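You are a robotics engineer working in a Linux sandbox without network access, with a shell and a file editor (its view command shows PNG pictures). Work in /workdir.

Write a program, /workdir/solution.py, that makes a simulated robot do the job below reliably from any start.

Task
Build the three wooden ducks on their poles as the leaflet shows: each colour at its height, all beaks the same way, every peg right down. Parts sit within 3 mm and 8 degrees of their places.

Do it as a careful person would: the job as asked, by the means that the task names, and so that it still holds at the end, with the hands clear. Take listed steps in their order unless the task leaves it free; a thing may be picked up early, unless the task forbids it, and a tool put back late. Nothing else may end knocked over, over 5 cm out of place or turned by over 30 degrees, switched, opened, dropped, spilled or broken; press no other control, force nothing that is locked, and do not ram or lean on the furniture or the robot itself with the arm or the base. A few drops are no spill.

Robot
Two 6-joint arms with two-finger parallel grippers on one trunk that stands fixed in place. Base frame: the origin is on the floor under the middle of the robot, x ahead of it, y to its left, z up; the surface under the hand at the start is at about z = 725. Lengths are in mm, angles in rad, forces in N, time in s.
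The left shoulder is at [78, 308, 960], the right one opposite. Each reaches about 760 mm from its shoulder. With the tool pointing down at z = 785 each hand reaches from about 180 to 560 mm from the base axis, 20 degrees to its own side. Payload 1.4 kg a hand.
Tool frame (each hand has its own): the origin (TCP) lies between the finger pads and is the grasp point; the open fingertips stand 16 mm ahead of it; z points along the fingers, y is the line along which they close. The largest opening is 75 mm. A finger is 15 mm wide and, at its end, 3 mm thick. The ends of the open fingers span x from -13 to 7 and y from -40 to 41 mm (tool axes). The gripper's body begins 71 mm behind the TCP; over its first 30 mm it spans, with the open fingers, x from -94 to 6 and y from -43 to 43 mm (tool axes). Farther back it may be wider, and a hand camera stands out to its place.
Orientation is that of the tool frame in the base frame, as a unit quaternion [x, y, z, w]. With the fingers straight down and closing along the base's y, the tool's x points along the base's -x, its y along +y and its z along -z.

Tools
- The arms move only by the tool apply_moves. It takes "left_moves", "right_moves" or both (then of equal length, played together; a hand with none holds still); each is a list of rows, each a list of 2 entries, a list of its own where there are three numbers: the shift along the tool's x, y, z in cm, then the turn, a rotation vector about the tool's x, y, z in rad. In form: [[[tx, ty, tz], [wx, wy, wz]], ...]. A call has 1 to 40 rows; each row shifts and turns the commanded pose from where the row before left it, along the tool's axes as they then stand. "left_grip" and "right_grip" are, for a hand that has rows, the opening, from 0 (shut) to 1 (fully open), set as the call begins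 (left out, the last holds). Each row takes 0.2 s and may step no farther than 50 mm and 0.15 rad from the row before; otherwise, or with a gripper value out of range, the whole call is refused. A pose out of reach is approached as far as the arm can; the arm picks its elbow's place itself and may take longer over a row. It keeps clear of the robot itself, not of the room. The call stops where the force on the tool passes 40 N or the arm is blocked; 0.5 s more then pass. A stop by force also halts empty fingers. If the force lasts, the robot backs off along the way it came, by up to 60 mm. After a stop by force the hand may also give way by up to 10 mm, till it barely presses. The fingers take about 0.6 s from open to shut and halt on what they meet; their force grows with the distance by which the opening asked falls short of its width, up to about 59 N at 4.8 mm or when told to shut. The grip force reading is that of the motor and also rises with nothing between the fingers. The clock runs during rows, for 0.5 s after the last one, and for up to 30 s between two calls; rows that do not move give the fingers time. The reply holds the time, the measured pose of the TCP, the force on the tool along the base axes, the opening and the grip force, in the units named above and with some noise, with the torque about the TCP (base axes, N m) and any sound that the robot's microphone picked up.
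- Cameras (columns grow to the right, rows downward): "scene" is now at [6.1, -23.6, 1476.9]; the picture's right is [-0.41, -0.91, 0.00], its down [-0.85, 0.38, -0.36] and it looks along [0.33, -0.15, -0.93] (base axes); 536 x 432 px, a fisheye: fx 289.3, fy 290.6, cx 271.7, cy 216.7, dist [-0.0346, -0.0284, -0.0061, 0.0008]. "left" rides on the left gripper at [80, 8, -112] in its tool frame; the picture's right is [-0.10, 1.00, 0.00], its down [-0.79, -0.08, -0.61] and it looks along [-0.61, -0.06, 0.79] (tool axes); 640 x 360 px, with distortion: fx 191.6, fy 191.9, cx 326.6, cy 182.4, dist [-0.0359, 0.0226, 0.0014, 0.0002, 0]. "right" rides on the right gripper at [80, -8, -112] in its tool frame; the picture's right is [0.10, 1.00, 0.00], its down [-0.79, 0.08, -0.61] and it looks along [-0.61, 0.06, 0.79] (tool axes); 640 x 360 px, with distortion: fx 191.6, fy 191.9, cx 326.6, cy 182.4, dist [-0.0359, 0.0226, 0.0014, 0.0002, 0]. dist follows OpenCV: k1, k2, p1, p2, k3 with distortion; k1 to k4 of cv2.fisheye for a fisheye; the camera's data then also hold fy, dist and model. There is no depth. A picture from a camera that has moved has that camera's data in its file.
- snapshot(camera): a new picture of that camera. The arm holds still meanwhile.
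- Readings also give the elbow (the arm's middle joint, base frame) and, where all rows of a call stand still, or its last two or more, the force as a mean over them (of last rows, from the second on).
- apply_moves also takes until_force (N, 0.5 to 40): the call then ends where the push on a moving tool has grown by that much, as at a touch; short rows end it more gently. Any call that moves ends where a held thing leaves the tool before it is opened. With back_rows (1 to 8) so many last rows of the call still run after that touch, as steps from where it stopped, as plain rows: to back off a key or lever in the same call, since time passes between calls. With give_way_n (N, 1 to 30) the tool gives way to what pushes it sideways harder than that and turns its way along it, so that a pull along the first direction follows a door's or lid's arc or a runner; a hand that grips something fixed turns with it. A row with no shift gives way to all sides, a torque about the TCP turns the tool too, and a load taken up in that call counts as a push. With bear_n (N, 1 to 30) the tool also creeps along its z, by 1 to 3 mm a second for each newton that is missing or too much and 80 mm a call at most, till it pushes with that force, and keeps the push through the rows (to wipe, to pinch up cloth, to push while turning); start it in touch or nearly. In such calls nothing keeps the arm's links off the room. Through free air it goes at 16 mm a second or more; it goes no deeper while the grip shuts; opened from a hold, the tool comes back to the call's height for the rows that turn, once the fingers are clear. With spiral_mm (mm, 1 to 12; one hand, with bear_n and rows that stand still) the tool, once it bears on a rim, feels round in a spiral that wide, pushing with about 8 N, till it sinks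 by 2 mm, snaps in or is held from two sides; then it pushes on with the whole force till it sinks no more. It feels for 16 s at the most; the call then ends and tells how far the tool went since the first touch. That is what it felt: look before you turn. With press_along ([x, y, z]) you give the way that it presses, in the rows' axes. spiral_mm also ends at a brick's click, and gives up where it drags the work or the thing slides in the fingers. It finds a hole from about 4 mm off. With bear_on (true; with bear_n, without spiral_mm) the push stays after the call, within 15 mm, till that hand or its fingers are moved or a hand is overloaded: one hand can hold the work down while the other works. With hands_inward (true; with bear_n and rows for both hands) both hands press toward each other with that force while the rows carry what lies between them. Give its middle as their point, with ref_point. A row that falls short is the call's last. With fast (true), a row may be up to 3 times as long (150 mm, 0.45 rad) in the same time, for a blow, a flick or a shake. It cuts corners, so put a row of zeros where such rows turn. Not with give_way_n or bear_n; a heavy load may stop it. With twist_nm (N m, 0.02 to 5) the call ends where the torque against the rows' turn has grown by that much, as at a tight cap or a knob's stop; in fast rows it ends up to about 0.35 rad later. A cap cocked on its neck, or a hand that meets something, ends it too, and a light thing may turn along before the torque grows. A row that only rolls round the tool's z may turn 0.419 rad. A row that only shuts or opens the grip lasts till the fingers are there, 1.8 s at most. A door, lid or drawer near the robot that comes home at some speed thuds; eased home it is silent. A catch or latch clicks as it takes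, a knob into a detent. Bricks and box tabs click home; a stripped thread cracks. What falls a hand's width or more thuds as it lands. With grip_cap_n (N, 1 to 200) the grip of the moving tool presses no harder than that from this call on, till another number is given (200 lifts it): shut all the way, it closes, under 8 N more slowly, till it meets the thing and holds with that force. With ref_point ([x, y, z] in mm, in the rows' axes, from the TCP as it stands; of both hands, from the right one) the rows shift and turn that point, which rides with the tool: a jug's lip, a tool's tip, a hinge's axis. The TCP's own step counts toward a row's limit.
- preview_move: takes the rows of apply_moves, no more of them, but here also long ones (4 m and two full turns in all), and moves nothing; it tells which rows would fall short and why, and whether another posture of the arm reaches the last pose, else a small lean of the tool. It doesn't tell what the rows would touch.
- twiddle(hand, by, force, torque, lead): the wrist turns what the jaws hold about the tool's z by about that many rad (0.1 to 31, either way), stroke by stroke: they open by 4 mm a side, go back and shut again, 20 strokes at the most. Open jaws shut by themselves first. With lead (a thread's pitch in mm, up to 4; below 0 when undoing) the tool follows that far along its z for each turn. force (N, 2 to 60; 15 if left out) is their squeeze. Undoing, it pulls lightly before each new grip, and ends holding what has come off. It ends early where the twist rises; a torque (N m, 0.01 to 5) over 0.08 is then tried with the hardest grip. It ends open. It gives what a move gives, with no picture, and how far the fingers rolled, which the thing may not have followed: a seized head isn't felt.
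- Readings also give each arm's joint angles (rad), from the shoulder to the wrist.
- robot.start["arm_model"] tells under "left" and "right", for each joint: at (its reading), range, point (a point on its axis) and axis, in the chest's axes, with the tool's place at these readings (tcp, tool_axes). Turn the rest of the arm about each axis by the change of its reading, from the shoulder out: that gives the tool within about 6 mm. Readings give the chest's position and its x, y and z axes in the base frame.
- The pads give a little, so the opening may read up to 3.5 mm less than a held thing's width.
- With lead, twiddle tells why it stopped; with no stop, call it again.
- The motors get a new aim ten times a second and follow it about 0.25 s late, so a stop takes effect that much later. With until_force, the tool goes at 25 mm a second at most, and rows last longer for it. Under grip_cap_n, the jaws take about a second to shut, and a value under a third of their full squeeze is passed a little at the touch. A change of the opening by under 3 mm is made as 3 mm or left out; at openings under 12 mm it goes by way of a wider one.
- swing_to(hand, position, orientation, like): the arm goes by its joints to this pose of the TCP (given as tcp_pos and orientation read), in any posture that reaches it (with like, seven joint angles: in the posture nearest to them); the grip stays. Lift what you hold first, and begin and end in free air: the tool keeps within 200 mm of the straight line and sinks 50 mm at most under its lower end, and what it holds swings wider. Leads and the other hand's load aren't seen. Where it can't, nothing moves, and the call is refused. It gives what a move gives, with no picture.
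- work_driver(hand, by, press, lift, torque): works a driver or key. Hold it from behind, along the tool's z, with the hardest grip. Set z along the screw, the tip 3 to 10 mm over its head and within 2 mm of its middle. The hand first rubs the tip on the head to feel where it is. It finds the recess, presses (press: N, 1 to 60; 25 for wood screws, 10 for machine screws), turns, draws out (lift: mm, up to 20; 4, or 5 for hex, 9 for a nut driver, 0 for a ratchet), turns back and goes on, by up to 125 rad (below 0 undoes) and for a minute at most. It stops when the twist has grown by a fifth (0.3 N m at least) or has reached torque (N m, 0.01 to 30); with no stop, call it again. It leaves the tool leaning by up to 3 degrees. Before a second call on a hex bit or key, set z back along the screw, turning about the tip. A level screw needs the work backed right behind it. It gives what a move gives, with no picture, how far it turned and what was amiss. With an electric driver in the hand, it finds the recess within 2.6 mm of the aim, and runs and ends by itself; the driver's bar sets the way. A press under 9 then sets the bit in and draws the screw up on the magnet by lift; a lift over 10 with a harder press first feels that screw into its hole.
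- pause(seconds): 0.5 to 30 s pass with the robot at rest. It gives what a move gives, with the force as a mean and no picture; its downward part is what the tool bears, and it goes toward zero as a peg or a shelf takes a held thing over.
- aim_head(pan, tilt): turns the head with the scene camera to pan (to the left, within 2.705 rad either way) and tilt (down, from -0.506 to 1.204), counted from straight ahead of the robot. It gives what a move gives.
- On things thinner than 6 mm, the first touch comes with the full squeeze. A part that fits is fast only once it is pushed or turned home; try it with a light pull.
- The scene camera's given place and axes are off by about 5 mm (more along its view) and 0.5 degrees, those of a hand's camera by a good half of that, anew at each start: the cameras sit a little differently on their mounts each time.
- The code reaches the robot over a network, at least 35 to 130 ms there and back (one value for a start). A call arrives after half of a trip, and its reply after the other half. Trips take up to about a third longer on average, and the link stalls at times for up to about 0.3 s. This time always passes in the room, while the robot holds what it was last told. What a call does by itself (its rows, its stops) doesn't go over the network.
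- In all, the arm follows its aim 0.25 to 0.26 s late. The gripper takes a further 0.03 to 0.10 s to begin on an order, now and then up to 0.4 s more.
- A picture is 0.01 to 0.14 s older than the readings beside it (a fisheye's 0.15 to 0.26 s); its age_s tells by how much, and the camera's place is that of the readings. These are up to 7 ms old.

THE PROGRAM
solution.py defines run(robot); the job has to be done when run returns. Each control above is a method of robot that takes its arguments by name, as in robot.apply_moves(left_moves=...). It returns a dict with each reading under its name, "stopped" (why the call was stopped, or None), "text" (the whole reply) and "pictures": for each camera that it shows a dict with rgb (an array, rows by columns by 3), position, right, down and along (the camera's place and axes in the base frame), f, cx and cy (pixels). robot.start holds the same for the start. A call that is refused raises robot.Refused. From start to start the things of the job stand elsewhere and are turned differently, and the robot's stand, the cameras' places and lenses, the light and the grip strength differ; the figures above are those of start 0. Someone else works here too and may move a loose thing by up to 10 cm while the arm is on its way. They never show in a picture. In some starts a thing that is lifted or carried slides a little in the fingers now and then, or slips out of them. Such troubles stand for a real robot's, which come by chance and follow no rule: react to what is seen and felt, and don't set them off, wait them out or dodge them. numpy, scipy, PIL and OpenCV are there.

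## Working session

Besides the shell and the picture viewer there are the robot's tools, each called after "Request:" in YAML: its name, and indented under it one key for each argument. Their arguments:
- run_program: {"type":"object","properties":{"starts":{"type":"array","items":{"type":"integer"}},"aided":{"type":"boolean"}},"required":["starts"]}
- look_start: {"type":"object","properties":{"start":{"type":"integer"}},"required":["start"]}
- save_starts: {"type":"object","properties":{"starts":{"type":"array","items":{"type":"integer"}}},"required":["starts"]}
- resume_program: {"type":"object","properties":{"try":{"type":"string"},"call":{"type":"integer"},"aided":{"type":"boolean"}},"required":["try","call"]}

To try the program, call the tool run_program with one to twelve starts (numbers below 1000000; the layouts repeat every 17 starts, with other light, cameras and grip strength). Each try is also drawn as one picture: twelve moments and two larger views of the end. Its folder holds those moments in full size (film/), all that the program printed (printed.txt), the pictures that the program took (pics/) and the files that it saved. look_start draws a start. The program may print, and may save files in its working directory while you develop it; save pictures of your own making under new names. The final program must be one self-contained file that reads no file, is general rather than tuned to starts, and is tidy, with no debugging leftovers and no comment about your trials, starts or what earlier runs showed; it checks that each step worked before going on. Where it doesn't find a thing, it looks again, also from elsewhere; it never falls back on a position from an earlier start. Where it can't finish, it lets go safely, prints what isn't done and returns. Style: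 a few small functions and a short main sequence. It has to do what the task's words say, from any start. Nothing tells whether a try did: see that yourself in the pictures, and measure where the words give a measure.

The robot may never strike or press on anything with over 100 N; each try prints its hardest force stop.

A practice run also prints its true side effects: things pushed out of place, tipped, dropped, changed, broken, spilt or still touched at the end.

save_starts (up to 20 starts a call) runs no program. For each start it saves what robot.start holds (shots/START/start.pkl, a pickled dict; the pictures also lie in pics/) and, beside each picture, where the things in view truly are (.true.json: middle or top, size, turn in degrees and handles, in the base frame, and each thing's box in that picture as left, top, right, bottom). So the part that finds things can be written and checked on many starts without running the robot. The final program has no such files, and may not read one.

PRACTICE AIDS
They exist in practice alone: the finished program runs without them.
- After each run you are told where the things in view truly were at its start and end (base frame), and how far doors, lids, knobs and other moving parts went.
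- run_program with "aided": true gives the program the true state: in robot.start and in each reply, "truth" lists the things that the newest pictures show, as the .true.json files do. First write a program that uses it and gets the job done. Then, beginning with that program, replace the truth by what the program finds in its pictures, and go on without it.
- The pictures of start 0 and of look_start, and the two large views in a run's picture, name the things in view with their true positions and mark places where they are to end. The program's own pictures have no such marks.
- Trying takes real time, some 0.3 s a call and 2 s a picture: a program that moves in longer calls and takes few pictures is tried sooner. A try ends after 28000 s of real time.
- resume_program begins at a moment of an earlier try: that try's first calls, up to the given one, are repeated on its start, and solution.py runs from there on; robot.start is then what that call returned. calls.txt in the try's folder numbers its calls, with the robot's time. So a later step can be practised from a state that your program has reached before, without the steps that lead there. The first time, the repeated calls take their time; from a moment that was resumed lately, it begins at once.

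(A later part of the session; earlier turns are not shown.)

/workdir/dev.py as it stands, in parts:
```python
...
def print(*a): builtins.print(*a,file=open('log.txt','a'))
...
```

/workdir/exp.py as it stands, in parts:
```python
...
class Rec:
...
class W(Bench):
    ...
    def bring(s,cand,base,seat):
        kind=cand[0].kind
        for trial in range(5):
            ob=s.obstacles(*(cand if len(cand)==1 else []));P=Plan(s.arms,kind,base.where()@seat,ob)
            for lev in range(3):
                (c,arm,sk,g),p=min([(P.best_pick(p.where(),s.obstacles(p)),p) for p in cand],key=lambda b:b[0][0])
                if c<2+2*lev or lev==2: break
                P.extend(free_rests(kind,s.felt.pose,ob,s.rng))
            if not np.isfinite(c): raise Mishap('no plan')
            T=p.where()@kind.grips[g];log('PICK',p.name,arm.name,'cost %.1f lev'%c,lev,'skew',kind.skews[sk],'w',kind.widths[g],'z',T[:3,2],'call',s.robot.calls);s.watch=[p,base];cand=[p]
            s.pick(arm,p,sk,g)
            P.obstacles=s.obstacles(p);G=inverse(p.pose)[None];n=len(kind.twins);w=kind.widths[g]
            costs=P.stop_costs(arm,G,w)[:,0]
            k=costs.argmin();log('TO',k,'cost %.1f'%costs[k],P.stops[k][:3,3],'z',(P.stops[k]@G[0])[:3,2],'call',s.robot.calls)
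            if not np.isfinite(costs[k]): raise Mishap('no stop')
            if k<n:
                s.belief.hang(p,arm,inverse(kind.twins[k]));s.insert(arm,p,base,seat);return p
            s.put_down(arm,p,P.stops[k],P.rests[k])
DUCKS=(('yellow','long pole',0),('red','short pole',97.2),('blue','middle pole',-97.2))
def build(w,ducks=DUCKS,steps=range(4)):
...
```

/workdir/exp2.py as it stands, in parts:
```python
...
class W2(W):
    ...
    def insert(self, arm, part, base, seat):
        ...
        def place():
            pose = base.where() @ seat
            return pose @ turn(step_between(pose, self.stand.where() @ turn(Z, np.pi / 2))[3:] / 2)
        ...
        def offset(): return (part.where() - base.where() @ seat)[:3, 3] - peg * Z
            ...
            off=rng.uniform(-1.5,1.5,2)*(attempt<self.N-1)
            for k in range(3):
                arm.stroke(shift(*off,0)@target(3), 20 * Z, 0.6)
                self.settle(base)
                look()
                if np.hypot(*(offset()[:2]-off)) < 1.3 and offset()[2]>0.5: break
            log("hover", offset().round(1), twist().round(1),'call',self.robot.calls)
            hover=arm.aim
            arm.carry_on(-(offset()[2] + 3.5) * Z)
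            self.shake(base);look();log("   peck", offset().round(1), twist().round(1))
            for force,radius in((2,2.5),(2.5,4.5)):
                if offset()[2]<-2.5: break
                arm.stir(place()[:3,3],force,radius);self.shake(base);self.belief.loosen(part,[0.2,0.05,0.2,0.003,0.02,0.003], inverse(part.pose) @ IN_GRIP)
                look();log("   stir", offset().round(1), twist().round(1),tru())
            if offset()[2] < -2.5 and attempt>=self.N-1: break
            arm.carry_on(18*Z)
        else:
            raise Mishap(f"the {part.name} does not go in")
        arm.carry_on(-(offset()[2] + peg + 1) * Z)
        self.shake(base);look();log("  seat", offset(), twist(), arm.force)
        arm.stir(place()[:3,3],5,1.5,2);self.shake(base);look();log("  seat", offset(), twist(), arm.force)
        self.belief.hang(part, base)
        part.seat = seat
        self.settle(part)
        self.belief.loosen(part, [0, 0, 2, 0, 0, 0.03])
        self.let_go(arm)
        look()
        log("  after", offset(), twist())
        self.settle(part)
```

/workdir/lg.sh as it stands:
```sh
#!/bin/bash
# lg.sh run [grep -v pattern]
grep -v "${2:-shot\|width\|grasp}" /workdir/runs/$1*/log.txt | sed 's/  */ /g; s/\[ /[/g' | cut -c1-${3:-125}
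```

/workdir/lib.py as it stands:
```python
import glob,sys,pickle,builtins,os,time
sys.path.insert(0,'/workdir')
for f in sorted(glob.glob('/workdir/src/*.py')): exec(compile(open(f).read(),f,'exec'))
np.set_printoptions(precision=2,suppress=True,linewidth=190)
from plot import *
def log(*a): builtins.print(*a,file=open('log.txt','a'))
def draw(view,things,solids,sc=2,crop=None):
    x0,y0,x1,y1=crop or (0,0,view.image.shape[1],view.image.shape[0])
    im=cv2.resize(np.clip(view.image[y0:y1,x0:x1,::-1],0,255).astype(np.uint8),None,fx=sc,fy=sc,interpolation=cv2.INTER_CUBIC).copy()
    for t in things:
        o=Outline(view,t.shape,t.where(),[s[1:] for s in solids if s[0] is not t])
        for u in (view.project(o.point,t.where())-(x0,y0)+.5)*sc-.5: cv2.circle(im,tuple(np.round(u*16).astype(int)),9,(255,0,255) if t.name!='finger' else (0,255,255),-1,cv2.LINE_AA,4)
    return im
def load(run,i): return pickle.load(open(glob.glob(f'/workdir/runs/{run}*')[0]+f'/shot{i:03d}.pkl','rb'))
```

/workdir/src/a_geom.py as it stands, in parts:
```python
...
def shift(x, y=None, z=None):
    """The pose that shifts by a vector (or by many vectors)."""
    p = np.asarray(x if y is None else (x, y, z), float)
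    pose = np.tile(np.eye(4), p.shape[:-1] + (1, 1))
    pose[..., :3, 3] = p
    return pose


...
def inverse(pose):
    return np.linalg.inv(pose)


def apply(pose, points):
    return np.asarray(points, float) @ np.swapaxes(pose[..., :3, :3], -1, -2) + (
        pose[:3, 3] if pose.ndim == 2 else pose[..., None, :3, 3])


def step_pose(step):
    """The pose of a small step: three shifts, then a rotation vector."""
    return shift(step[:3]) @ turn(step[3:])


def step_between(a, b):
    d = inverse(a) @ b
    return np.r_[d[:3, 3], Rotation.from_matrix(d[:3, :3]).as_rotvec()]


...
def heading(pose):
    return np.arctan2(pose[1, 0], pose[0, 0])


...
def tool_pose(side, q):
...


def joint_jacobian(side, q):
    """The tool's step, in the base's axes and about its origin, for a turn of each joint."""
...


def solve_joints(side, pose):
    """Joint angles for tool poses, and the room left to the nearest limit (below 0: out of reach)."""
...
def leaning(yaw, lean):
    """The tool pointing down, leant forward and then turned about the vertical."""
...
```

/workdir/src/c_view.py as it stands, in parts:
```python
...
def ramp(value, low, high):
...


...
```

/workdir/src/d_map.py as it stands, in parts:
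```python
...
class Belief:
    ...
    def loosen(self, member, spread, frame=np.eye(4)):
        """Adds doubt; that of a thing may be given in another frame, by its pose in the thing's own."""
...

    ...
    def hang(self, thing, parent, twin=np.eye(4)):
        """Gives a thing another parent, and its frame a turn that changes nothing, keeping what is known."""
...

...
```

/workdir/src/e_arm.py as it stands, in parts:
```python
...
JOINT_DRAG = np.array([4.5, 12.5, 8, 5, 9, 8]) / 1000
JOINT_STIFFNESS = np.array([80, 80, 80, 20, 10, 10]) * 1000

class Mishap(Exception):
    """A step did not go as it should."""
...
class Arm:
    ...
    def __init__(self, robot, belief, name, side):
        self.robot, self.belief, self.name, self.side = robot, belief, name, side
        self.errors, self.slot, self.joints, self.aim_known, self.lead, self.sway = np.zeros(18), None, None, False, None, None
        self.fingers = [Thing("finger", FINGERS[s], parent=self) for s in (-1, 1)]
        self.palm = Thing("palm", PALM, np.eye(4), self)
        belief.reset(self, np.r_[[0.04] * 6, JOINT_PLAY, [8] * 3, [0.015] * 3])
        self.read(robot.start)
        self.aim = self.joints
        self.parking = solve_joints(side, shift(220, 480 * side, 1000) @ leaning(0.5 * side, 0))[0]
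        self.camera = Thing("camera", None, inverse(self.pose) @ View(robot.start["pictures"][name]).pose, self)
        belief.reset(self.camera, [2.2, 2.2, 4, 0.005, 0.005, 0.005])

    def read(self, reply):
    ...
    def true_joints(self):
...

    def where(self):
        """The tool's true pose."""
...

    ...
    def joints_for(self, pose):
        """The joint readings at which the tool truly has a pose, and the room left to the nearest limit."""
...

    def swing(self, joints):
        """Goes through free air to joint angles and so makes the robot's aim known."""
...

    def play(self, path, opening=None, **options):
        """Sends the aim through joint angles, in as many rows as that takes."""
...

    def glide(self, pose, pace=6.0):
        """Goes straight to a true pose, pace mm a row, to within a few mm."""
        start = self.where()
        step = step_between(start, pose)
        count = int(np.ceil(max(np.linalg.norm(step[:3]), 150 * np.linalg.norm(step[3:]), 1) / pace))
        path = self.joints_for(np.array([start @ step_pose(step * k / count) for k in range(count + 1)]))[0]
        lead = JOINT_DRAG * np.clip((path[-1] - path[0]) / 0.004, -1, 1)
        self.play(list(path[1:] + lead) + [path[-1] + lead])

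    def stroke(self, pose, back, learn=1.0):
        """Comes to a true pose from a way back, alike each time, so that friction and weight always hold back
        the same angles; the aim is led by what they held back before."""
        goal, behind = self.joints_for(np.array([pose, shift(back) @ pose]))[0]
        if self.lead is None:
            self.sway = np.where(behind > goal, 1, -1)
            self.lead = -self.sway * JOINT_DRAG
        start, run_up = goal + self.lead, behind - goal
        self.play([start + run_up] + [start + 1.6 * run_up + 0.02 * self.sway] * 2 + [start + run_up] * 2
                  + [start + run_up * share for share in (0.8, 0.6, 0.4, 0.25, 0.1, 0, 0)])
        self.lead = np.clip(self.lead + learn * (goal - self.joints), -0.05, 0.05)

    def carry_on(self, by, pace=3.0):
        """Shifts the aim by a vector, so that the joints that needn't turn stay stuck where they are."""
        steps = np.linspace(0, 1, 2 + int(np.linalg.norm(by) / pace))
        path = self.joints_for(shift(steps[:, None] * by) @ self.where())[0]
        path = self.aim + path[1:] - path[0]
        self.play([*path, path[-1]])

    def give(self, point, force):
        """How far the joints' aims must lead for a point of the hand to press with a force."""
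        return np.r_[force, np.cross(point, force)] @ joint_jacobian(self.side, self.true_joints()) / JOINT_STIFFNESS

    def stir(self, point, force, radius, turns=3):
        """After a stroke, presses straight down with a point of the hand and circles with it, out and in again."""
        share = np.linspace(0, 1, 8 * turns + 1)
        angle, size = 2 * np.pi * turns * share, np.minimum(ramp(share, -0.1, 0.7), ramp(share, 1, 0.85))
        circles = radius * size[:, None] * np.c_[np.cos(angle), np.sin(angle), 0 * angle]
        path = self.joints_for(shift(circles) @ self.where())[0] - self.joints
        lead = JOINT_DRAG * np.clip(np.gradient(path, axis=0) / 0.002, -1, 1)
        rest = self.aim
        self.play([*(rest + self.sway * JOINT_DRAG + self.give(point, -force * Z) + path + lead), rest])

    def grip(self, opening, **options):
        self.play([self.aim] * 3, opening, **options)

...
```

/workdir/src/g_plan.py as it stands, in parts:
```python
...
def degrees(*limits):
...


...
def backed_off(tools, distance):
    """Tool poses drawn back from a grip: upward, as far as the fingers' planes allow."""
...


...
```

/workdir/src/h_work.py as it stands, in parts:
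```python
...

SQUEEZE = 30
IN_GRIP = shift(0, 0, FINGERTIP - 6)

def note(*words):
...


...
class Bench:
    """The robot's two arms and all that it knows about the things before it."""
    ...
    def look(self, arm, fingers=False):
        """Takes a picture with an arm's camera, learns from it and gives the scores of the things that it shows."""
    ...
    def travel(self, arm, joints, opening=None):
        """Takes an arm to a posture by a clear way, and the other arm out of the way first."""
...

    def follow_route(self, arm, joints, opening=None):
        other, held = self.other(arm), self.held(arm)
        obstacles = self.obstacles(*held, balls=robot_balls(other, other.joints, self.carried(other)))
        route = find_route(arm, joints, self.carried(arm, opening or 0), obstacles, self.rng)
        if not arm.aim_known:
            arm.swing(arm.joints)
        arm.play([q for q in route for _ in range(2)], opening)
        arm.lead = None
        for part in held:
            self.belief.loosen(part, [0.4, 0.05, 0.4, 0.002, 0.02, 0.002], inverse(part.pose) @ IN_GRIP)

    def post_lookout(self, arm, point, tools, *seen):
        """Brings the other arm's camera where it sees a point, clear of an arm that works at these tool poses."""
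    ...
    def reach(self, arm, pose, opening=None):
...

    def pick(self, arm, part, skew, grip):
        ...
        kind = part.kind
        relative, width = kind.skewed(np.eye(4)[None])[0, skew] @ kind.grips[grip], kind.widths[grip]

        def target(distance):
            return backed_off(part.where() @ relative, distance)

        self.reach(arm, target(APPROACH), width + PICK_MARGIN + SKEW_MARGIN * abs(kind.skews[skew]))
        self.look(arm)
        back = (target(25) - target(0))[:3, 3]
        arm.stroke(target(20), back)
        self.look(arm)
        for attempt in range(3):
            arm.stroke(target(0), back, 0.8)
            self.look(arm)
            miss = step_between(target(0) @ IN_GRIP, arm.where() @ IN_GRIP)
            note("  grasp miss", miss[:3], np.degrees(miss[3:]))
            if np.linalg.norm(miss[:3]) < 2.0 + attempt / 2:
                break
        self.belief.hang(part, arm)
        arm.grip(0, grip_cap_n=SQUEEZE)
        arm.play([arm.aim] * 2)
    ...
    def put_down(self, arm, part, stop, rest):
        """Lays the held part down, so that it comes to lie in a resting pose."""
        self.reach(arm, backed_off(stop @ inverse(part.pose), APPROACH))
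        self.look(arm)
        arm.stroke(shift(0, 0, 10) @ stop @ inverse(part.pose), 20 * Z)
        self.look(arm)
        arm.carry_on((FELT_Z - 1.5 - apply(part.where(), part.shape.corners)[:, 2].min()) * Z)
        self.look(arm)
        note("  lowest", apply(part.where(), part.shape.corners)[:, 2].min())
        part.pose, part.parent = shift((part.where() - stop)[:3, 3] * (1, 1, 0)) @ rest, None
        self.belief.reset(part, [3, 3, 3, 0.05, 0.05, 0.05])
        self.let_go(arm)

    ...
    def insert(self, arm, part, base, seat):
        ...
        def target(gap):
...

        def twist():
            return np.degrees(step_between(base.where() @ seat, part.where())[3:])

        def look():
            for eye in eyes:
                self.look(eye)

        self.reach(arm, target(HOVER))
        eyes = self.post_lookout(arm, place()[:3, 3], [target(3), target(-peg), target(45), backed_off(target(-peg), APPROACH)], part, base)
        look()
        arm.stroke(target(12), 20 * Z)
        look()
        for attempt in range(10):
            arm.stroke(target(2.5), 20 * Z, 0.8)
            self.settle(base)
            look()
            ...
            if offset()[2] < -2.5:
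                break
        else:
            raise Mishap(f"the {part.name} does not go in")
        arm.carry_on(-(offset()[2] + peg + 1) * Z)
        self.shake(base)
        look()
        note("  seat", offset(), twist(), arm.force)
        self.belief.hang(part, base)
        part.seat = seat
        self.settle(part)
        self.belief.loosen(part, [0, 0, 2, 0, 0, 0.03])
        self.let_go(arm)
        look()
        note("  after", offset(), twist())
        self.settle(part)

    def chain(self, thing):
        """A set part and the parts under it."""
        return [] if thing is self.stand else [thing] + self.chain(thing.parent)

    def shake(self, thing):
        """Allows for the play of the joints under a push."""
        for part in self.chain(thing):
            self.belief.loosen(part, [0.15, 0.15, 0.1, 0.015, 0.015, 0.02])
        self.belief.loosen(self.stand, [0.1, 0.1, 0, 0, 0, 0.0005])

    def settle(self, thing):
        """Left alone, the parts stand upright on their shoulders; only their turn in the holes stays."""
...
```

```bash
cd /workdir; ./lg.sh 021 "shot\|width\|grasp\|lookout" 230; cat > t23.py <<'E'
from lib import *
D=pickle.load(open(glob.glob(f'runs/{sys.argv[1]}*')[0]+'/data.pkl','rb'))
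dq=np.array([a-q for s,a,q,f,t in D]);tau=[]
for s,a,q,f,t in D:
    p=tool_pose(s,q)[:3,3];tau.append(-np.r_[f,np.array(t)*1000+np.cross(p,f)]@joint_jacobian(s,q)/1000)
tau=np.array(tau)
for j in range(6):
    c=np.polyfit(dq[:,j],tau[:,j],1);print(j,c,np.std(tau[:,j]-np.polyval(c,dq[:,j])).round(3),dq[:,j].std().round(4),np.polyfit(tau[:,j],dq[:,j],1)[0]**-1)
E
python3 t23.py 021
```

```text
PICK short pole right cost 0.4 lev 0 skew 0.0 w 16 z [0.91 -0.01 -0.42] call 27
TO 0 cost 0.2 [559.93 132.24 770.19] z [0.92 -0.01 -0.4 ] call 38
hover [-0.3 1.1 1.8] [-0.3 -0.1 0.1] call 48
 peck [-0.3 0.5 -1.5] [-0.3 0. -0.1]
 stir [-0.5 -0.2 -11.5] [-0.4 0.2 -0. ] [559 132 799] -89 0
hover [-1.2 2.3 3.4] [-0.1 0. 0.1] call 61
 peck [-0. 3.9 -0.1] [-0.4 -0.3 0.1]
 stir [1.6 5. 0.1] [-0.7 -0.8 -0.3] [562 136 811] -89 1
 stir [1.1 4.9 0. ] [-0.3 -1.2 -0.2] [562 136 811] -89 1
hover [-0.1 -0.7 4.1] [-0.3 -0. 0.1] call 77
 peck [1. 0.7 0. ] [-0.7 -0.5 0. ]
 stir [2.2 1.7 0.2] [-0.9 -1. -0.4] [562 133 811] -89 2
 stir [2.4 2.4 0.1] [-1. -1.1 -0.4] [562 133 811] -89 2
hover [1. 0.4 5.6] [-0. -0.3 0.1] call 93
 peck [2.2 1.5 0.2] [-0.3 -0.6 0.1]
 stir [3.3 2.7 0.3] [-0.4 -0.9 0.1] [563 134 811] -88 2
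 stir [2.7 2.7 0.3] [0.1 -1.1 -0.3] [563 133 811] -89 1
hover [1. -1.9 1.8] [0. -0. 0.] call 112
 peck [2. -0.8 0.4] [-0.3 -0.4 -0. ]
 stir [2.9 0.3 0.7] [-0.7 -0.7 -0.3] [562 131 811] -89 2
 stir [2.1 1.1 0.7] [-0.6 -0.9 -0.6] [562 132 811] -89 2
hover [-0.1 -0.6 2.1] [-0.1 0.2 -0.3] call 125
 peck [0.6 0.1 0.7] [-0.3 -0.1 -0.4]
 stir [3.1 1.6 0.8] [-0.6 -0.7 -0.7] [562 133 811] -89 1
 stir [2.5 2.2 0.8] [0.1 -0.6 -0.4] [562 133 811] -88 1
hover [0.3 0.5 3.5] [-0.1 0.1 -0.1] call 138
 peck [0.8 1.6 0.8] [-0.5 -0.1 -0.3]
 stir [2.1 3.2 1.1] [-0.6 -0.5 -0.4] [561 134 811] -88 1
 stir [2.6 4. 1.1] [-0.9 -1.1 -0.5] [562 135 811] -88 2
hover [-0.3 -0.1 4. ] [-0.1 -0.2 0.1] call 151
 peck [0.8 1.7 1. ] [-0.5 -0.7 0. ]
 stir [3.6 3.4 1.2] [-0.8 -0.9 -0.2] [562 134 811] -88 2
 stir [3.8 3.9 1.3] [-0.9 -1.4 -0.3] [562 134 811] -88 2
hover [-1.6 -0.2 1.6] [0.2 -0. 0.1] call 164
 peck [-1.8 -0.2 -4.2] [0.2 0.1 0.1]
hover [-0.3 -0.4 1.6] [0.2 0.6 0.2] call 171
 peck [1.4 1.3 1.6] [-0.3 -0.1 0. ]
 stir [2.7 2.7 1.5] [-0.8 -0.6 -0.1] [560 134 811] -88 1
 stir [3.5 3.4 1.5] [-0.6 -1.2 -0.2] [561 134 811] -88 2
hover [-0.4 0.5 2.1] [-0. -0.2 0.1] call 184
 peck [1.1 2.3 1.5] [-0.5 -0.6 0.1]
 stir [3.3 3.6 1.6] [-1.1 -1. -0.3] [560 134 811] -88 2
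 stir [2.6 3.5 1.6] [-0.4 -1.3 -0.1] [559 134 811] -88 2
hover [0.8 -0.2 3.8] [-0.1 0. -0.2] call 197
 peck [2. 0.7 1.7] [-0.5 -0.4 -0.2]
 stir [4.3 2.4 1.7] [-1.3 -1. -0.7] [560 133 811] -88 2
 stir [5. 3.5 1.6] [-0.9 -1.6 -0.7] [561 134 811] -88 2
hover [-0.5 -0.3 3. ] [-0.2 0.1 0.2] call 210
 peck [0.6 1.3 1.8] [-0.8 -0.3 0. ]
 stir [2.3 1.5 2. ] [-1.2 -0.7 -0.6] [558 132 811] -88 2
 stir [2.4 1.9 2.1] [-0.7 -1.1 -0.6] [559 133 811] -88 2
0 [44.1   0.06] 0.463 0.0023 970.567573051155
1 [38.35  0.07] 0.568 0.0142 80.33385545544374
2 [37.42  0.46] 0.721 0.0073 296.51456869179185
3 [1.62 0.12] 0.458 0.0181 398.5139146314933
4 [-9.08 -0.03] 0.302 0.006 -288.8624623421818
5 [8.76 0.02] 0.129 0.005 85.35797274715932
```

```bash
cd /workdir && cat > solution.py <<'E'
import sys;sys.path.insert(0,'/workdir')
from lib import *
def run(robot):
    b=Bench(robot);D=[]
    for a in b.arms: a.swing(a.joints);a.play([a.parking],0)
    for a in b.arms:
        for yaw,lean in((0,0.1),(0,0.8),(-0.7*a.side,0.9),(0.4*a.side,0.7)):
            P=shift(440,15,752)@leaning(yaw,lean)
            q=lambda d:solve_joints(a.side,shift(*d)@P)[0]
            a.play([q((0,0,200)),q((0,0,60)),q((0,0,20))])
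            for d in((0,0,10),(0,0,-10),(0,0,-20),(0,0,-30),(0,0,-40),(0,12,-40),(0,-12,-40),(-12,0,-40),(0,0,-40),(0,0,-30),(0,0,-20),(0,0,-10),(0,0,20)):
                try: a.play(list(np.linspace(a.aim,q(d),5)[1:])+[q(d)]*2)
                except Mishap as e: print(e);a.play([q((0,0,40))]);a.swing(a.joints);continue
                r=robot.pause(seconds=1.5);a.read(r);D.append((a.side,a.aim,a.joints,r[a.name+'_ft_force'],r[a.name+'_ft_torque']))
            a.play([q((0,0,200))])
        a.play([a.parking])
    pickle.dump(D,open('data.pkl','wb'))
E
```

```text
(no output)
```

Request:
run_program:
  starts: [13]
  aided: true

```text
start 13: the program ran to its end; ended at 468 s after 230 calls; force stops 0; side effects: none; picture: runs/022_start13/film.png
truly, at the start (base frame, mm): short pole middle [450.0, -245.0, 783.0], turned -90.0 degrees; red duck body middle [500.0, 269.0, 750.0], turned -90.0 degrees; duck neck middle [469.0, -95.0, 762.0], turned -143.0 degrees; duck head middle [517.0, 439.0, 743.0], turned -171.0 degrees; long pole middle [450.0, -305.0, 813.0], turned -90.0 degrees; yellow duck body middle [560.0, 269.0, 750.0], turned -90.0 degrees; duck neck middle [562.0, -269.0, 762.0], turned 6.0 degrees; duck head middle [449.0, 394.0, 743.0], turned -23.0 degrees; middle pole middle [450.0, -185.0, 798.0], turned -90.0 degrees; blue duck body middle [414.0, 137.0, 750.0], turned -81.0 degrees; duck neck middle [574.0, -237.0, 762.0], turned -77.0 degrees; duck head middle [442.0, 317.0, 743.0], turned -136.0 degrees; walnut stand middle [560.0, 35.0, 749.0], turned -90.0 degrees; duck kit board middle [550.0, 35.0, 736.0], turned -90.0 degrees
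truly, at the end (base frame, mm): short pole middle [451.0, -245.0, 783.0], turned -90.0 degrees; red duck body middle [501.0, 269.0, 750.0], turned -90.0 degrees; duck neck middle [470.0, -95.0, 762.0], turned -143.0 degrees; duck head middle [518.0, 439.0, 743.0], turned -171.0 degrees; long pole middle [451.0, -305.0, 813.0], turned -90.0 degrees; yellow duck body middle [561.0, 269.0, 750.0], turned -90.0 degrees; duck neck middle [563.0, -269.0, 762.0], turned 6.0 degrees; duck head middle [451.0, 394.0, 743.0], turned -23.0 degrees; middle pole middle [451.0, -185.0, 798.0], turned -90.0 degrees; blue duck body middle [415.0, 137.0, 750.0], turned -81.0 degrees; duck neck middle [575.0, -237.0, 762.0], turned -77.0 degrees; duck head middle [443.0, 318.0, 743.0], turned -136.0 degrees
```

```bash
cd /workdir && ls runs | tail -2; python3 t23.py 022; python3 -c "
from lib import *
D=pickle.load(open(glob.glob('runs/022*')[0]+'/data.pkl','rb'))
for s,a,q,f,t in D[13:26]:
    p=tool_pose(s,q)[:3,3];print(p.round(1),((a-q)*1000).round(),np.array(f),(-np.r_[f,np.array(t)*1000+np.cross(p,f)]@joint_jacobian(s,q)/1000))"
```

```text
021_start13
022_start13
0 [74.65 -0.03] 0.342 0.0081 98.42210739134796
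1 [59.88  0.55] 0.766 0.027 73.26671957129626
2 [74.33  0.28] 0.549 0.0118 103.53492454119753
3 [10.62 -0.07] 0.575 0.0674 17.48239956040539
4 [9.38 0.02] 0.207 0.0249 16.738163977809585
5 [9.42 0.02] 0.107 0.0116 18.48395239545963
[441.5  11.3 768.4] [-1. 13.  6. -7.  4. -8.] [ 0.9 -0.4  2.1] [ 0.11  1.08  0.9   0.37 -0.08 -0.02]
[444.7   8.9 753.3] [-1. 22.  3.  8.  4. -6.] [-1.2  1.3  3.9] [ 0.11  1.34  0.29 -0.   -0.14  0.05]
[451.4   5.  752.8] [-1. 35.  1. 37. -9. -4.] [-1.5  2.   5. ] [ 0.32  1.75  0.36  0.05 -0.33  0.08]
[458.6   0.3 752.4] [ -2.  45.   4.  62. -22.  -5.] [-2.6  2.5  7.3] [ 0.2   2.7   0.65  0.23 -0.49  0.11]
[465.4  -5.4 751.5] [ -1.  54.  10.  84. -25.  -5.] [-1.9  2.   8.5] [ 0.16  3.56  1.42  0.66 -0.47  0.06]
[470.4   2.  751.5] [ -6.  37.  30.  99. -36.  -9.] [ 1.  -2.3  6.5] [-0.67  3.62  2.77  1.34 -0.01 -0.13]
[466.4 -15.8 751.8] [  2.  53.   7.  94. -29.   6.] [-2.2  2.8  7.1] [ 0.39  2.82  0.8   0.37 -0.57  0.11]
[460.2  -7.5 751.7] [  3.  39.  26. 108. -37.   6.] [ 1.4 -1.9  6.3] [-0.42  3.48  2.68  1.27 -0.11 -0.01]
[466.7  -2.8 751.5] [ -1.  52.   6.  96. -43.  -7.] [-3.2  2.6  7.3] [ 0.11  2.76  0.61  0.32 -0.54  0.06]
[465.2  -1.7 752.1] [ -1.  26.  16.  97. -42.  -4.] [ 0.7 -0.3  3.9] [ 0.11  2.13  1.5   0.76 -0.27 -0.05]
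[459.9   2.6 752.4] [ -2.  10.  19.  72. -41.  -6.] [ 1.4 -1.8  1.7] [-0.21  1.38  1.47  0.76 -0.06 -0.15]
[453.6   7.1 753. ] [ -2.  -2.  16.  51. -33.  -5.] [ 1.3 -2.4  1. ] [-0.46  1.06  1.36  0.69  0.06 -0.16]
[441.8  15.6 766.3] [  0. -21.   6.  14. -11.  -3.] [ 1.4 -3.  -2.2] [-0.71 -0.3   0.7   0.5   0.35 -0.18]
```

```bash
cd /workdir && sed -i 's/np.array(\[80, 80, 80, 20, 10, 10\])/np.array([80, 80, 80, 10, 10, 10])/' src/e_arm.py && sed -i 's/self.belief.loosen(self.stand, \[0.1, 0.1, 0, 0, 0, 0.0005\])/self.belief.loosen(self.stand, [0.4, 0.4, 0, 0, 0, 0.004])/' src/h_work.py && python3 - <<'E'
s=open('exp2.py').read()
s=s.replace("-(offset()[2] + 3.5) * Z","-(offset()[2] + 1.5) * Z").replace("((2,2.5),(2.5,4.5))","((1.5,2.5),(1.5,4.5))").replace("N=10","N=8").replace("stir(place()[:3,3],5,1.5,2)","stir(place()[:3,3],3,1.5,2)")
s=s.replace("            arm.carry_on(18*Z)\n","            arm.play([hover]*2);arm.carry_on(12*Z)\n")
open('exp2.py','w').write(s)
E
cat > solution.py <<'E'
import sys;sys.path.insert(0,'/workdir')
from exp2 import *
def run(robot):
    w=W2(Rec(robot));w.top=build(w,DUCKS[1:2],range(1))
    for a in w.arms: w.travel(a,a.parking)
E
```

```text
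(no output)
```

Request:
run_program:
  starts: [13]
  aided: true

```text
start 13: the program ran to its end; ended at 288 s after 170 calls; force stops 0; side effects: none; picture: runs/023_start13/film.png
truly, at the start (base frame, mm): short pole middle [450.0, -245.0, 783.0], turned -90.0 degrees; red duck body middle [500.0, 269.0, 750.0], turned -90.0 degrees; duck neck middle [469.0, -95.0, 762.0], turned -143.0 degrees; duck head middle [517.0, 439.0, 743.0], turned -171.0 degrees; long pole middle [450.0, -305.0, 813.0], turned -90.0 degrees; yellow duck body middle [560.0, 269.0, 750.0], turned -90.0 degrees; duck neck middle [562.0, -269.0, 762.0], turned 6.0 degrees; duck head middle [449.0, 394.0, 743.0], turned -23.0 degrees; middle pole middle [450.0, -185.0, 798.0], turned -90.0 degrees; blue duck body middle [414.0, 137.0, 750.0], turned -81.0 degrees; duck neck middle [574.0, -237.0, 762.0], turned -77.0 degrees; duck head middle [442.0, 317.0, 743.0], turned -136.0 degrees; walnut stand middle [560.0, 35.0, 749.0], turned -90.0 degrees; duck kit board middle [550.0, 35.0, 736.0], turned -90.0 degrees
truly, at the end (base frame, mm): short pole middle [546.0, 129.0, 799.0], turned -86.0 degrees; red duck body middle [500.0, 269.0, 750.0], turned -90.0 degrees; duck neck middle [469.0, -95.0, 762.0], turned -143.0 degrees; duck head middle [516.0, 439.0, 743.0], turned -171.0 degrees; long pole middle [450.0, -305.0, 813.0], turned -90.0 degrees; yellow duck body middle [560.0, 269.0, 750.0], turned -90.0 degrees; duck neck middle [562.0, -269.0, 762.0], turned 6.0 degrees; duck head middle [449.0, 394.0, 743.0], turned -23.0 degrees; middle pole middle [450.0, -185.0, 798.0], turned -90.0 degrees; blue duck body middle [414.0, 137.0,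 750.0], turned -81.0 degrees; duck neck middle [574.0, -237.0, 762.0], turned -77.0 degrees; duck head middle [442.0, 317.0, 743.0], turned -136.0 degrees
truly, parts that move: ginger sweet carton back flap turns from 0 (shut) to 108 (open) degrees: 106 at the start, 106 to 106 on the way, 106 at the end
```

```bash
cd /workdir; ./lg.sh 023 "shot\|width\|grasp\|lookout" 230
```

```text
PICK short pole right cost 0.4 lev 0 skew 0.0 w 16 z [0.91 -0.01 -0.42] call 27
TO 0 cost 0.1 [559.91 132.18 770.24] z [0.92 -0.01 -0.4 ] call 38
hover [-0.8 1.4 0.9] [0.2 0.1 -0.2] call 48
 peck [-0.9 1.4 -1.1] [0.1 0.2 -0.2]
 stir [-0.2 -0.3 -9.7] [0.2 0.3 -0.8] [558 132 801] -90 0
hover [0.1 1.8 3.9] [-0.1 0. 0.1] call 59
 peck [1.2 1.4 -0.5] [-0.3 0. -0.4]
 stir [-0.3 -0.2 -4.1] [0.2 0.6 -0.8] [557 132 807] -89 1
hover [0. 0. 0.5] [-0.2 0. -0. ] call 70
 peck [1.2 0.4 -0.4] [-0.4 -0. -0.2]
 stir [-0.7 -0.4 -11. ] [0.2 0.1 -0.4] [554 131 800] -89 0
hover [1.9 -0.6 4.1] [-0.4 -0.1 0.2] call 81
 peck [4. -0. 0.3] [-0.6 -0.3 -0.3]
 stir [4.5 0.2 0.4] [-0.6 -0. -0.6] [556 131 811] -88 1
 stir [4.7 1. 0.2] [-1. -0.3 -0.7] [556 131 811] -88 1
hover [-0.9 -1.8 0.8] [0.2 0.3 0.1] call 98
 peck [-0.2 -0.9 -0.3] [0.1 0.1 0.1]
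 stir [-0.5 -0.2 -8.6] [0.2 -0.3 0.2] [552 130 802] -87 0
hover [1.2 0.6 4.8] [-0.3 -0.3 0.1] call 109
 peck [3. 1.3 0.3] [-0.5 -0.4 -0.5]
 stir [4.6 2. 0.5] [-1. -0.5 -0.8] [554 132 811] -88 1
 stir [3.3 2.7 0.5] [0. -0.5 -0.7] [553 132 811] -87 1
hover [-0.2 1.6 3.2] [-0.1 -0.1 -0.1] call 123
 peck [-0. 0.8 -0.5] [-0.1 0.1 -0.3]
 stir [0.2 0.3 -10.4] [0. 0. -0.4] [549 130 800] -87 0
hover [0.9 -0.7 4.1] [-0.2 0. -0.2] call 134
 peck [2.7 0.3 0.8] [-0.4 -0.1 -0.5]
 stir [4.3 1.5 0.8] [-0.9 -0.3 -1. ] [551 131 811] -87 1
 stir [3.3 1.5 0.8] [-0.2 -0.1 -1.2] [550 131 811] -87 1
hover [-0.5 -0.4 2.1] [0.2 0.4 0.1] call 151
 peck [-0.4 0.5 -0.3] [0.1 0.3 0. ]
 stir [-0.4 0.2 -9.9] [0.1 0.1 -0.2] [546 129 800] -85 0
 seat [-0.34 0.28 -9.98] [0.05 0.11 -0.27] [-0.7 -2.4 0.1]
 seat [-0.5 0.25 -10.28] [-0.16 0.25 -0.6 ] [-0.9 -1.8 1.7]
 after [-0.23 0.09 -10.94] [0.01 -0.04 -0.95]
 -> short pole [544.77 129.02 799.13] yaw 93.2 [([546.0, 129.0, 799.0], -86.0, 0)]
```

```bash
cd /workdir && python3 -c "
from lib import *
for run in ('021','023'):
  D=pickle.load(open(glob.glob('runs/'+run+'*')[0]+'/data.pkl','rb'))
  E=[]
  for s,a,q,f,t in D:
    p=tool_pose(s,q)[:3,3]
    if s==-1 and p[0]>500: E.append((p,(a-q)*1000))
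  for p,d in E[:(0 if run=='021' else 42)]: print(p.round(1),d.round(1))
"
```

```text
[540.2 140.3 872.4] [ -0.9  19.1 -14.7  -1.8   8.1  -1.1]
[542.5 141.2 860.8] [ 4.  21.4 -2.8 -1.9  8.6  6.8]
[543.3 144.  848.4] [  3.5  13.5   9.6 -16.5   5.4  -0.5]
[543.2 144.2 846.2] [  3.3  14.    9.6 -16.3   6.2   1.6]
[542.1 143.2 838. ] [ 3.   5.2 -4.3  1.7  5.8 -0.8]
[542.  143.3 838.2] [ 2.7  1.3 -5.8  7.   5.5 -1.1]
[542.3 143.1 840.1] [  3.  -18.1  -7.7  25.1   5.1  -2. ]
[542.  144.4 851.4] [  5.   15.   10.9 -13.7  10.    6.7]
[541.6 144.2 846.8] [ 4.4 19.1  3.9 -7.8  8.2  8.5]
[540.9 142.6 843.8] [ 2.9 15.4 -0.5 -4.6 -2.1  8.3]
[540.4 142.9 843.6] [ 1.4  4.7 -2.2  5.9 -4.9  7.5]
[540.4 142.8 844.9] [  1.7 -13.8  -7.8  26.7  -3.3   5.3]
[540.2 142.6 848.4] [  3.7   9.1  11.8 -10.   10.3   4.6]
[540.2 142.6 847.1] [ 3.5 10.6 10.3 -8.2  9.3  5.9]
[538.4 142.2 837.1] [ 2.4 -3.4  4.3 -0.6 11.1 -2.2]
[538.4 142.2 837.2] [ 2.4 -6.9  3.   4.1 11.1 -2.3]
[538.2 142.  838.2] [  2.1 -25.5  -6.3  31.9  10.8  -2.5]
[539.7 141.1 851.2] [ 4.9 17.5 -3.5  2.5 11.7  7. ]
[539.5 141.2 847.6] [ 4.5 22.4 -7.7  5.4 10.6  6.5]
[540.  141.1 848. ] [ 3.7 18.3  2.2 -2.6  3.7  6.4]
[539.3 142.1 847.6] [ 1.7 17.8 -1.3  4.5  1.7  2.3]
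[539.4 142.1 847.9] [ 1.7  8.1 -4.2 17.2  1.7  2.3]
[538.8 141.2 848.3] [  1.4 -10.6 -11.4  35.6   1.2   3.6]
[535.4 139.3 849.6] [  4.1  12.6  10.2 -18.9   6.9   0.5]
[535.1 139.8 847.9] [  3.2  10.5   8.6 -16.9   7.9   4.1]
[535.6 140.5 846.6] [  3.4  10.8   9.2 -12.9   8.8   3.8]
[535.  140.7 838.8] [ 4.2  1.2 -4.2 10.9 15.6 -1.5]
[535.  140.8 839.2] [ 4.  -2.6 -4.8 15.2 15.4 -1.6]
[535.  140.8 840.3] [  4.  -22.7 -10.   38.5  16.3  -3. ]
[535.8 141.2 851.8] [ 3.8 19.7 -5.7 -1.  11.5  6.2]
[535.9 141.8 847.4] [ 2.8 20.6 -1.8 -3.6  8.4  5.7]
[536.6 142.  847.6] [ 1.4 18.4 -6.4 14.7 -1.2  8.4]
[536.6 142.2 847.6] [ 1.8 17.2 -0.1  4.5  1.2  4.9]
[536.5 142.3 848. ] [ 1.4  6.6 -3.9 18.7  0.9  4.6]
[536.  141.9 848.7] [  0.3 -13.9  -7.6  36.4  -2.2   4.6]
[532.7 141.9 849.9] [ 2.8 13.   6.3 -9.9 10.2  2.3]
[532.6 141.4 846.1] [  2.4  14.    9.  -16.5   5.9   0.7]
[532.6 141.  837.3] [ 4.1 -0.7  4.8 -2.5 11.3 -3.2]
[532.3 141.2 837.4] [ 3.3 -9.   1.9  8.4 10.6 -3.7]
[532.4 140.7 838.9] [  3.2 -29.1  -2.6  31.4   8.6  -1.1]
[532.9 139.7 850.9] [ 3.8 15.5  0.8 -4.6  7.9  5.2]
[533.3 140.2 847.6] [ 3.7 17.9  3.  -5.4  7.1  5.1]
```

```bash
cd /workdir && python3 -c "
from lib import *
D=pickle.load(open(glob.glob('runs/023*')[0]+'/data.pkl','rb'))
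E=[(a,q) for s,a,q,f,t in D if s==-1 and tool_pose(s,q)[0,3]>500]
a,q=E[2];P=tool_pose(-1,q);print(q,(solve_joints(-1,shift(0,0,20)@P)[0]-q)*1000)
J=joint_jacobian(-1,q);p=np.array([560,132,764.]);g=np.r_[-Z,np.cross(p,-Z)]@J/JOINT_STIFFNESS;t=J@g;print(g*1000,t[:3]+np.cross(t[3:],p))
for k in (1,2,7,12,17,23,29,35,40): print(((E[k][0]-q)*1000).round(1),((E[k][1]-q)*1000).round(1))
for i in (23,25,31,33):
    r=load('023',i)['read'];T=shift(r['right_tcp_pos']);T[:3,:3]=Rotation.from_quat(r['right_orientation']).as_matrix()
    print([k for k in r if 'joint' in k],r['right_tcp_pos'],r['right_orientation'],r['right_joint angles'],solve_joints(-1,T)[0].round(4).tolist())
"
```

```text
[0.9  1.12 1.   0.05 2.34 0.54] [  0.   -31.08 -21.21  52.29   0.    -0.  ]
[ 0.    7.87  4.9  15.15 -6.84  0.76] [-4.69 -3.76 -9.65]
[  2.2 -17.9  30.8  -9.1   6.6  -2.4] [ -1.8 -39.3  33.6  -7.1  -1.9  -9.2]
[  3.5  13.5   9.6 -16.5   5.4  -0.5] [0. 0. 0. 0. 0. 0.]
[  4.5  -3.1  37.5 -32.8  -4.5  -7.2] [ -0.5 -18.   26.5 -19.2 -14.6 -13.9]
[  3.3 -23.   86.8 -77.6  -8.2 -20.8] [ -0.4 -32.1  75.  -67.6 -18.5 -25.4]
[  2.  -31.7  95.4 -78.5 -16.3 -25.6] [ -3.  -49.1  98.9 -80.9 -28.  -32.6]
[  3.8 -47.6 123.9 -82.8 -23.1 -23.2] [ -0.3 -60.2 113.7 -63.9 -30.  -23.6]
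[  3.9 -46.6 122.3 -93.2 -25.  -25.2] [  0.  -66.3 128.  -92.2 -36.4 -31.4]
[   9.2  -58.2  160.9 -134.4  -19.4  -39.1] [   6.4  -71.3  154.5 -124.5  -29.6  -41.4]
[   6.7  -65.2  168.  -131.9  -27.9  -40.6] [   2.9  -80.7  167.2 -127.2  -35.8  -45.8]
['left_joint angles', 'right_joint angles', "left joints allow a turn about the tool's z of", "right joints allow a turn about the tool's z of"] [542.1, 143.2, 838.0] [0.027, 0.839, 0.031, 0.543] [0.897, 1.134, 0.0, 1.016, 0.028, 2.344, 0.541] [0.8966, 1.1343, 1.0136, 0.0308, 2.3443, 0.5417]
['left_joint angles', 'right_joint angles', "left joints allow a turn about the tool's z of", "right joints allow a turn about the tool's z of"] [542.0, 144.4, 851.4] [0.021, 0.838, 0.037, 0.544] [0.895, 1.105, 0.0, 1.026, 0.033, 2.33, 0.527] [0.8955, 1.1037, 1.0243, 0.0358, 2.3301, 0.5274]
['left_joint angles', 'right_joint angles', "left joints allow a turn about the tool's z of", "right joints allow a turn about the tool's z of"] [540.2, 142.6, 848.4] [0.018, 0.836, 0.04, 0.547] [0.895, 1.089, 0.0, 1.075, -0.016, 2.327, 0.515] [0.8956, 1.0897, 1.0728, -0.0126, 2.3261, 0.5159]
['left_joint angles', 'right_joint angles', "left joints allow a turn about the tool's z of", "right joints allow a turn about the tool's z of"] [540.2, 142.6, 847.1] [0.018, 0.836, 0.04, 0.548] [0.895, 1.093, 0.0, 1.075, -0.019, 2.328, 0.515] [0.8959, 1.0917, 1.0756, -0.0194, 2.3271, 0.5146]
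```

```bash
cd /workdir && python3 - <<'E'
s=open('src/e_arm.py').read()
a=s.index('    def glide(');b=s.index('    def grip(')
s=s[:a]+'''    def glide(self, pose, pace=6.0):
        """Goes straight to a true pose, pace mm a row, to within a few mm."""
        start = self.where()
        step = step_between(start, pose)
        count = int(np.ceil(max(np.linalg.norm(step[:3]), 150 * np.linalg.norm(step[3:]), 1) / pace))
        path = self.joints_for(np.array([start @ step_pose(step * k / count) for k in range(count + 1)]))[0]
        lead = self.sag + JOINT_DRAG * np.clip((path[-1] - path[0]) / 0.004, -1, 1)
        self.play(list(path[1:] + lead) + [path[-1] + lead])

    def run_up(self, pose, back):
        """The change of the joints that shifts the tool from a pose by a vector."""
        return np.subtract(*self.joints_for(np.array([shift(back) @ pose, pose]))[0])

    def stroke(self, pose, run_up, learn=1.0):
        """Comes to a true pose with a run-up, alike each time, so that friction and weight always hold back
        the same angles; the aim is led by what they held back before."""
        goal = self.joints_for(pose)[0]
        if self.sway is None:
            self.sway = np.where(run_up > 0, 1, -1)
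        end = goal + self.sag - self.sway * JOINT_DRAG
        self.play([end + run_up] * 2 + [end + 1.6 * run_up + 0.02 * self.sway] * 2 + [end + run_up] * 2
                  + [end + run_up * share for share in (0.8, 0.6, 0.4, 0.25, 0.1, 0, 0)])
        self.sag = np.clip(self.sag + learn * (goal - self.joints), -0.04, 0.04)

    def give(self, point):
        """The lead of the soft joints by which a point of the hand presses straight down with 1 N, and how far
        that lead moves the point in free air."""
        jacobian = joint_jacobian(self.side, self.true_joints())
        at_point = jacobian[:3] + np.cross(jacobian[3:].T, point).T
        lead = -at_point[2] / JOINT_STIFFNESS
        return lead, at_point @ lead

    def lean_on(self, lead):
        """Slowly adds a lead to the aim; the joints that needn't turn stay stuck where they are."""
        self.play(self.aim + np.minimum(np.arange(1, 7) / 5, 1)[:, None] * lead)

    def stir(self, pose, lead, radius, turns=1):
        """Aims at a true pose with a lead and circles round it, which frees what friction holds."""
        share = np.linspace(0, 1, 8 * turns + 4)[1:, None]
        angle = (2 * turns + 0.75) * np.pi * share
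        circles = radius * ramp(share, -0.1, 0.25) * ramp(share, 1, 0.85) * (np.cos(angle) * X + np.sin(angle) * Y)
        path = self.joints_for(shift(circles) @ pose)[0]
        drag = JOINT_DRAG * np.clip(np.gradient(path, axis=0) / 0.002, -1, 1) * (share < 1)
        rest = ramp(share, 0.5, 0) * (self.aim - path[-1] - self.sag - lead)
        self.play(path + self.sag + lead + drag + rest)

'''+s[b:]
s=s.replace("self.errors, self.slot, self.joints, self.aim_known, self.lead, self.sway = np.zeros(18), None, None, False, None, None",
"self.errors, self.slot, self.joints = np.zeros(18), None, None\n        self.aim_known, self.sag, self.sway = False, np.zeros(6), None")
open('src/e_arm.py','w').write(s)

s=open('src/h_work.py').read()
s=s.replace("        arm.lead = None\n","        arm.sag, arm.sway = np.zeros(6), None\n")
s=s.replace("""        back = (target(25) - target(0))[:3, 3]
        arm.stroke(target(20), back)""","""        back = arm.run_up(target(0), (target(25) - target(0))[:3, 3])
        arm.stroke(target(20), back, 0.8)""").replace("arm.stroke(target(0), back, 0.8)","arm.stroke(target(0), back, 0.6)")
s=s.replace("""        arm.stroke(shift(0, 0, 10) @ stop @ inverse(part.pose), 20 * Z)
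        self.look(arm)
        arm.carry_on((FELT_Z - 1.5 - apply(part.where(), part.shape.corners)[:, 2].min()) * Z)
""","""        tool = stop @ inverse(part.pose)
        arm.stroke(shift(0, 0, 12) @ tool, arm.run_up(tool, 20 * Z), 0.8)
        self.look(arm)
        arm.glide(shift(0, 0, FELT_Z - 2 - apply(part.where(), part.shape.corners)[:, 2].min()) @ arm.where(), 3)
""")
a=s.index("        self.reach(arm, target(HOVER))");b=s.index("        self.belief.hang(part, base)")
s=s[:a]+'''        def landing():
            """How far from the hole the peg would land."""
            return np.linalg.norm(offset() + offset()[2] * slant - search)

        self.reach(arm, target(HOVER))
        eyes = self.post_lookout(arm, place()[:3, 3], [target(3), target(-peg), target(45), backed_off(target(-peg), APPROACH)], part, base)
        look()
        give, drift = arm.give(apply(part.where(), 0 * X))
        slant, run_up = drift / -drift[2], give * 14 / drift[2]
        note("  drift", drift)
        arm.stroke(shift(-12 * slant) @ target(0), run_up)
        look()
        for attempt in range(8):
            search = self.rng.normal(0, 0.25 * max(attempt - 1, 0), 3) * (1, 1, 0) + self.twist_test(attempt)
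            self.settle(base)
            for k in range(8):
                arm.stroke(shift(search - 3.5 * slant) @ target(0), run_up, 0.6 if attempt + k < 2 else 0.35)
                if landing() < 0.7 + 0.1 * k and offset()[2] > 0.5:
                    look()
                    if landing() < 0.8 + 0.1 * k:
                        break
            note("  hover", k, offset(), offset() + offset()[2] * slant, twist())
            arm.lean_on(give * (PRESS + offset()[2] / -drift[2]))
            note("    lean", offset())
            for radius in (2, 3, 3):
                if offset()[2] < -3.5:
                    break
                arm.stir(shift(search) @ target(0), give * PRESS, radius)
                note("    stir", offset())
            self.shake(base)
            look()
            note("    seen", offset(), twist())
            if offset()[2] < -2.5:
                break
        else:
            raise Mishap(f"the {part.name} does not go in")
        down = shift(0, 0, -peg - offset()[2]) @ arm.where()
        arm.stir(down, give * PRESS, 1.5, 2)
        note("  pressed", offset())
        arm.stir(arm.where(), give * 0.2, 1)
        self.shake(base)
        look()
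        note("  seat", offset(), twist(), arm.force)
'''+s[b:]
s=s.replace("SQUEEZE = 30\n","SQUEEZE, PRESS = 30, 1.2\n").replace("    def chain(self","    def twist_test(self, attempt):\n        return 0\n\n    def chain(self")
open('src/h_work.py','w').write(s)
s=open('exp.py').read()
s=s.replace("DUCKS=(('yellow','long pole',0),('red','short pole',97.2),('blue','middle pole',-97.2))","DUCKS=(('red','short pole',97.2),('blue','middle pole',-97.2),('yellow','long pole',0))")
s=s.replace("            s.put_down(arm,p,P.stops[k],P.rests[k])","""            s.put_down(arm,p,P.stops[k],P.rests[k])
            s.look(arm);t=min(s.robot.truth,key=lambda t:np.linalg.norm(apply(p.where(),p.shape.centre)-t['centre']));d=t['centre']-apply(p.where(),p.shape.centre);log('  LAID',d,t['yaw'],t['tilt'],np.degrees(heading(p.pose))+180);p.pose=shift(d)@p.pose;s.belief.loosen(p,[1,1,1,.02,.02,.02])""")
open('exp.py','w').write(s)
E
cat > solution.py <<'E'
import sys;sys.path.insert(0,'/workdir')
from exp import *
def run(robot):
    w=W(Rec(robot));w.top=build(w)
    for a in w.arms: w.travel(a,a.parking)
E
```

```text
(no output)
```

Request:
run_program:
  starts: [13]
  aided: true

```text
start 13: the program crashed; ended at 927 s after 413 calls; force stops 0; side effects: sotdae body2 is still touched; picture: runs/024_start13/film.png
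truly, at the start (base frame, mm): short pole middle [450.0, -245.0, 783.0], turned -90.0 degrees; red duck body middle [500.0, 269.0, 750.0], turned -90.0 degrees; duck neck middle [469.0, -95.0, 762.0], turned -143.0 degrees; duck head middle [517.0, 439.0, 743.0], turned -171.0 degrees; long pole middle [450.0, -305.0, 813.0], turned -90.0 degrees; yellow duck body middle [560.0, 269.0, 750.0], turned -90.0 degrees; duck neck middle [562.0, -269.0, 762.0], turned 6.0 degrees; duck head middle [449.0, 394.0, 743.0], turned -23.0 degrees; middle pole middle [450.0, -185.0, 798.0], turned -90.0 degrees; blue duck body middle [414.0, 137.0, 750.0], turned -81.0 degrees; duck neck middle [574.0, -237.0, 762.0], turned -77.0 degrees; duck head middle [442.0, 317.0, 743.0], turned -136.0 degrees; walnut stand middle [560.0, 35.0, 749.0], turned -90.0 degrees; duck kit board middle [550.0, 35.0, 736.0], turned -90.0 degrees
truly, at the end (base frame, mm): short pole middle [560.0, 132.0, 799.0], turned -90.0 degrees; red duck body middle [560.0, 126.0, 850.0], turned -90.0 degrees; duck neck middle [469.0, -95.0, 762.0], turned -143.0 degrees; duck head middle [517.0, 439.0, 743.0], turned -171.0 degrees; long pole middle [671.0, 113.0, 742.0], turned 49.0 degrees; yellow duck body middle [560.0, 269.0, 750.0], turned -90.0 degrees; duck neck middle [562.0, -269.0, 762.0], turned 6.0 degrees; duck head middle [449.0, 394.0, 743.0], turned -23.0 degrees; middle pole middle [560.0, -62.0, 814.0], turned -90.0 degrees; blue duck body middle [559.0, -75.0, 892.0], turned -88.0 degrees; duck neck middle [574.0, -237.0, 762.0], turned -77.0 degrees; duck head middle [442.0, 317.0, 743.0], turned -136.0 degrees; walnut stand middle [560.0, 35.0, 749.0], turned -90.0 degrees;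 duck kit board middle [550.0, 35.0, 736.0], turned -90.0 degrees
truly, parts that move: ginger sweet carton back flap turns from 0 (shut) to 108 (open) degrees: 106 at the start, 106 to 106 on the way, 106 at the end
Traceback (most recent call last):
  File "solution.py", line 4, in run
    w=W(Rec(robot));w.top=build(w)
                          ~~~~~^^^
  File "/workdir/exp.py", line 65, in build
    p=top[col]=w.bring(cand,b,seat);M=p.where();c=apply(M,p.shape.centre);tr=sorted(w.robot.truth or [],key=lambda t:np.linalg.norm(c-t['centre']))[:1]
               ~~~~~~~^^^^^^^^^^^^^
  File "/workdir/exp.py", line 54, in bring
    s.belief.hang(p,arm,inverse(kind.twins[k]));s.insert(arm,p,base,seat);return p
                                                ~~~~~~~~^^^^^^^^^^^^^^^^^
  File "/workdir/src/h_work.py", line 204, in insert
    raise Mishap(f"the {part.name} does not go in")
lib.Mishap: the blue duck body does not go in
```

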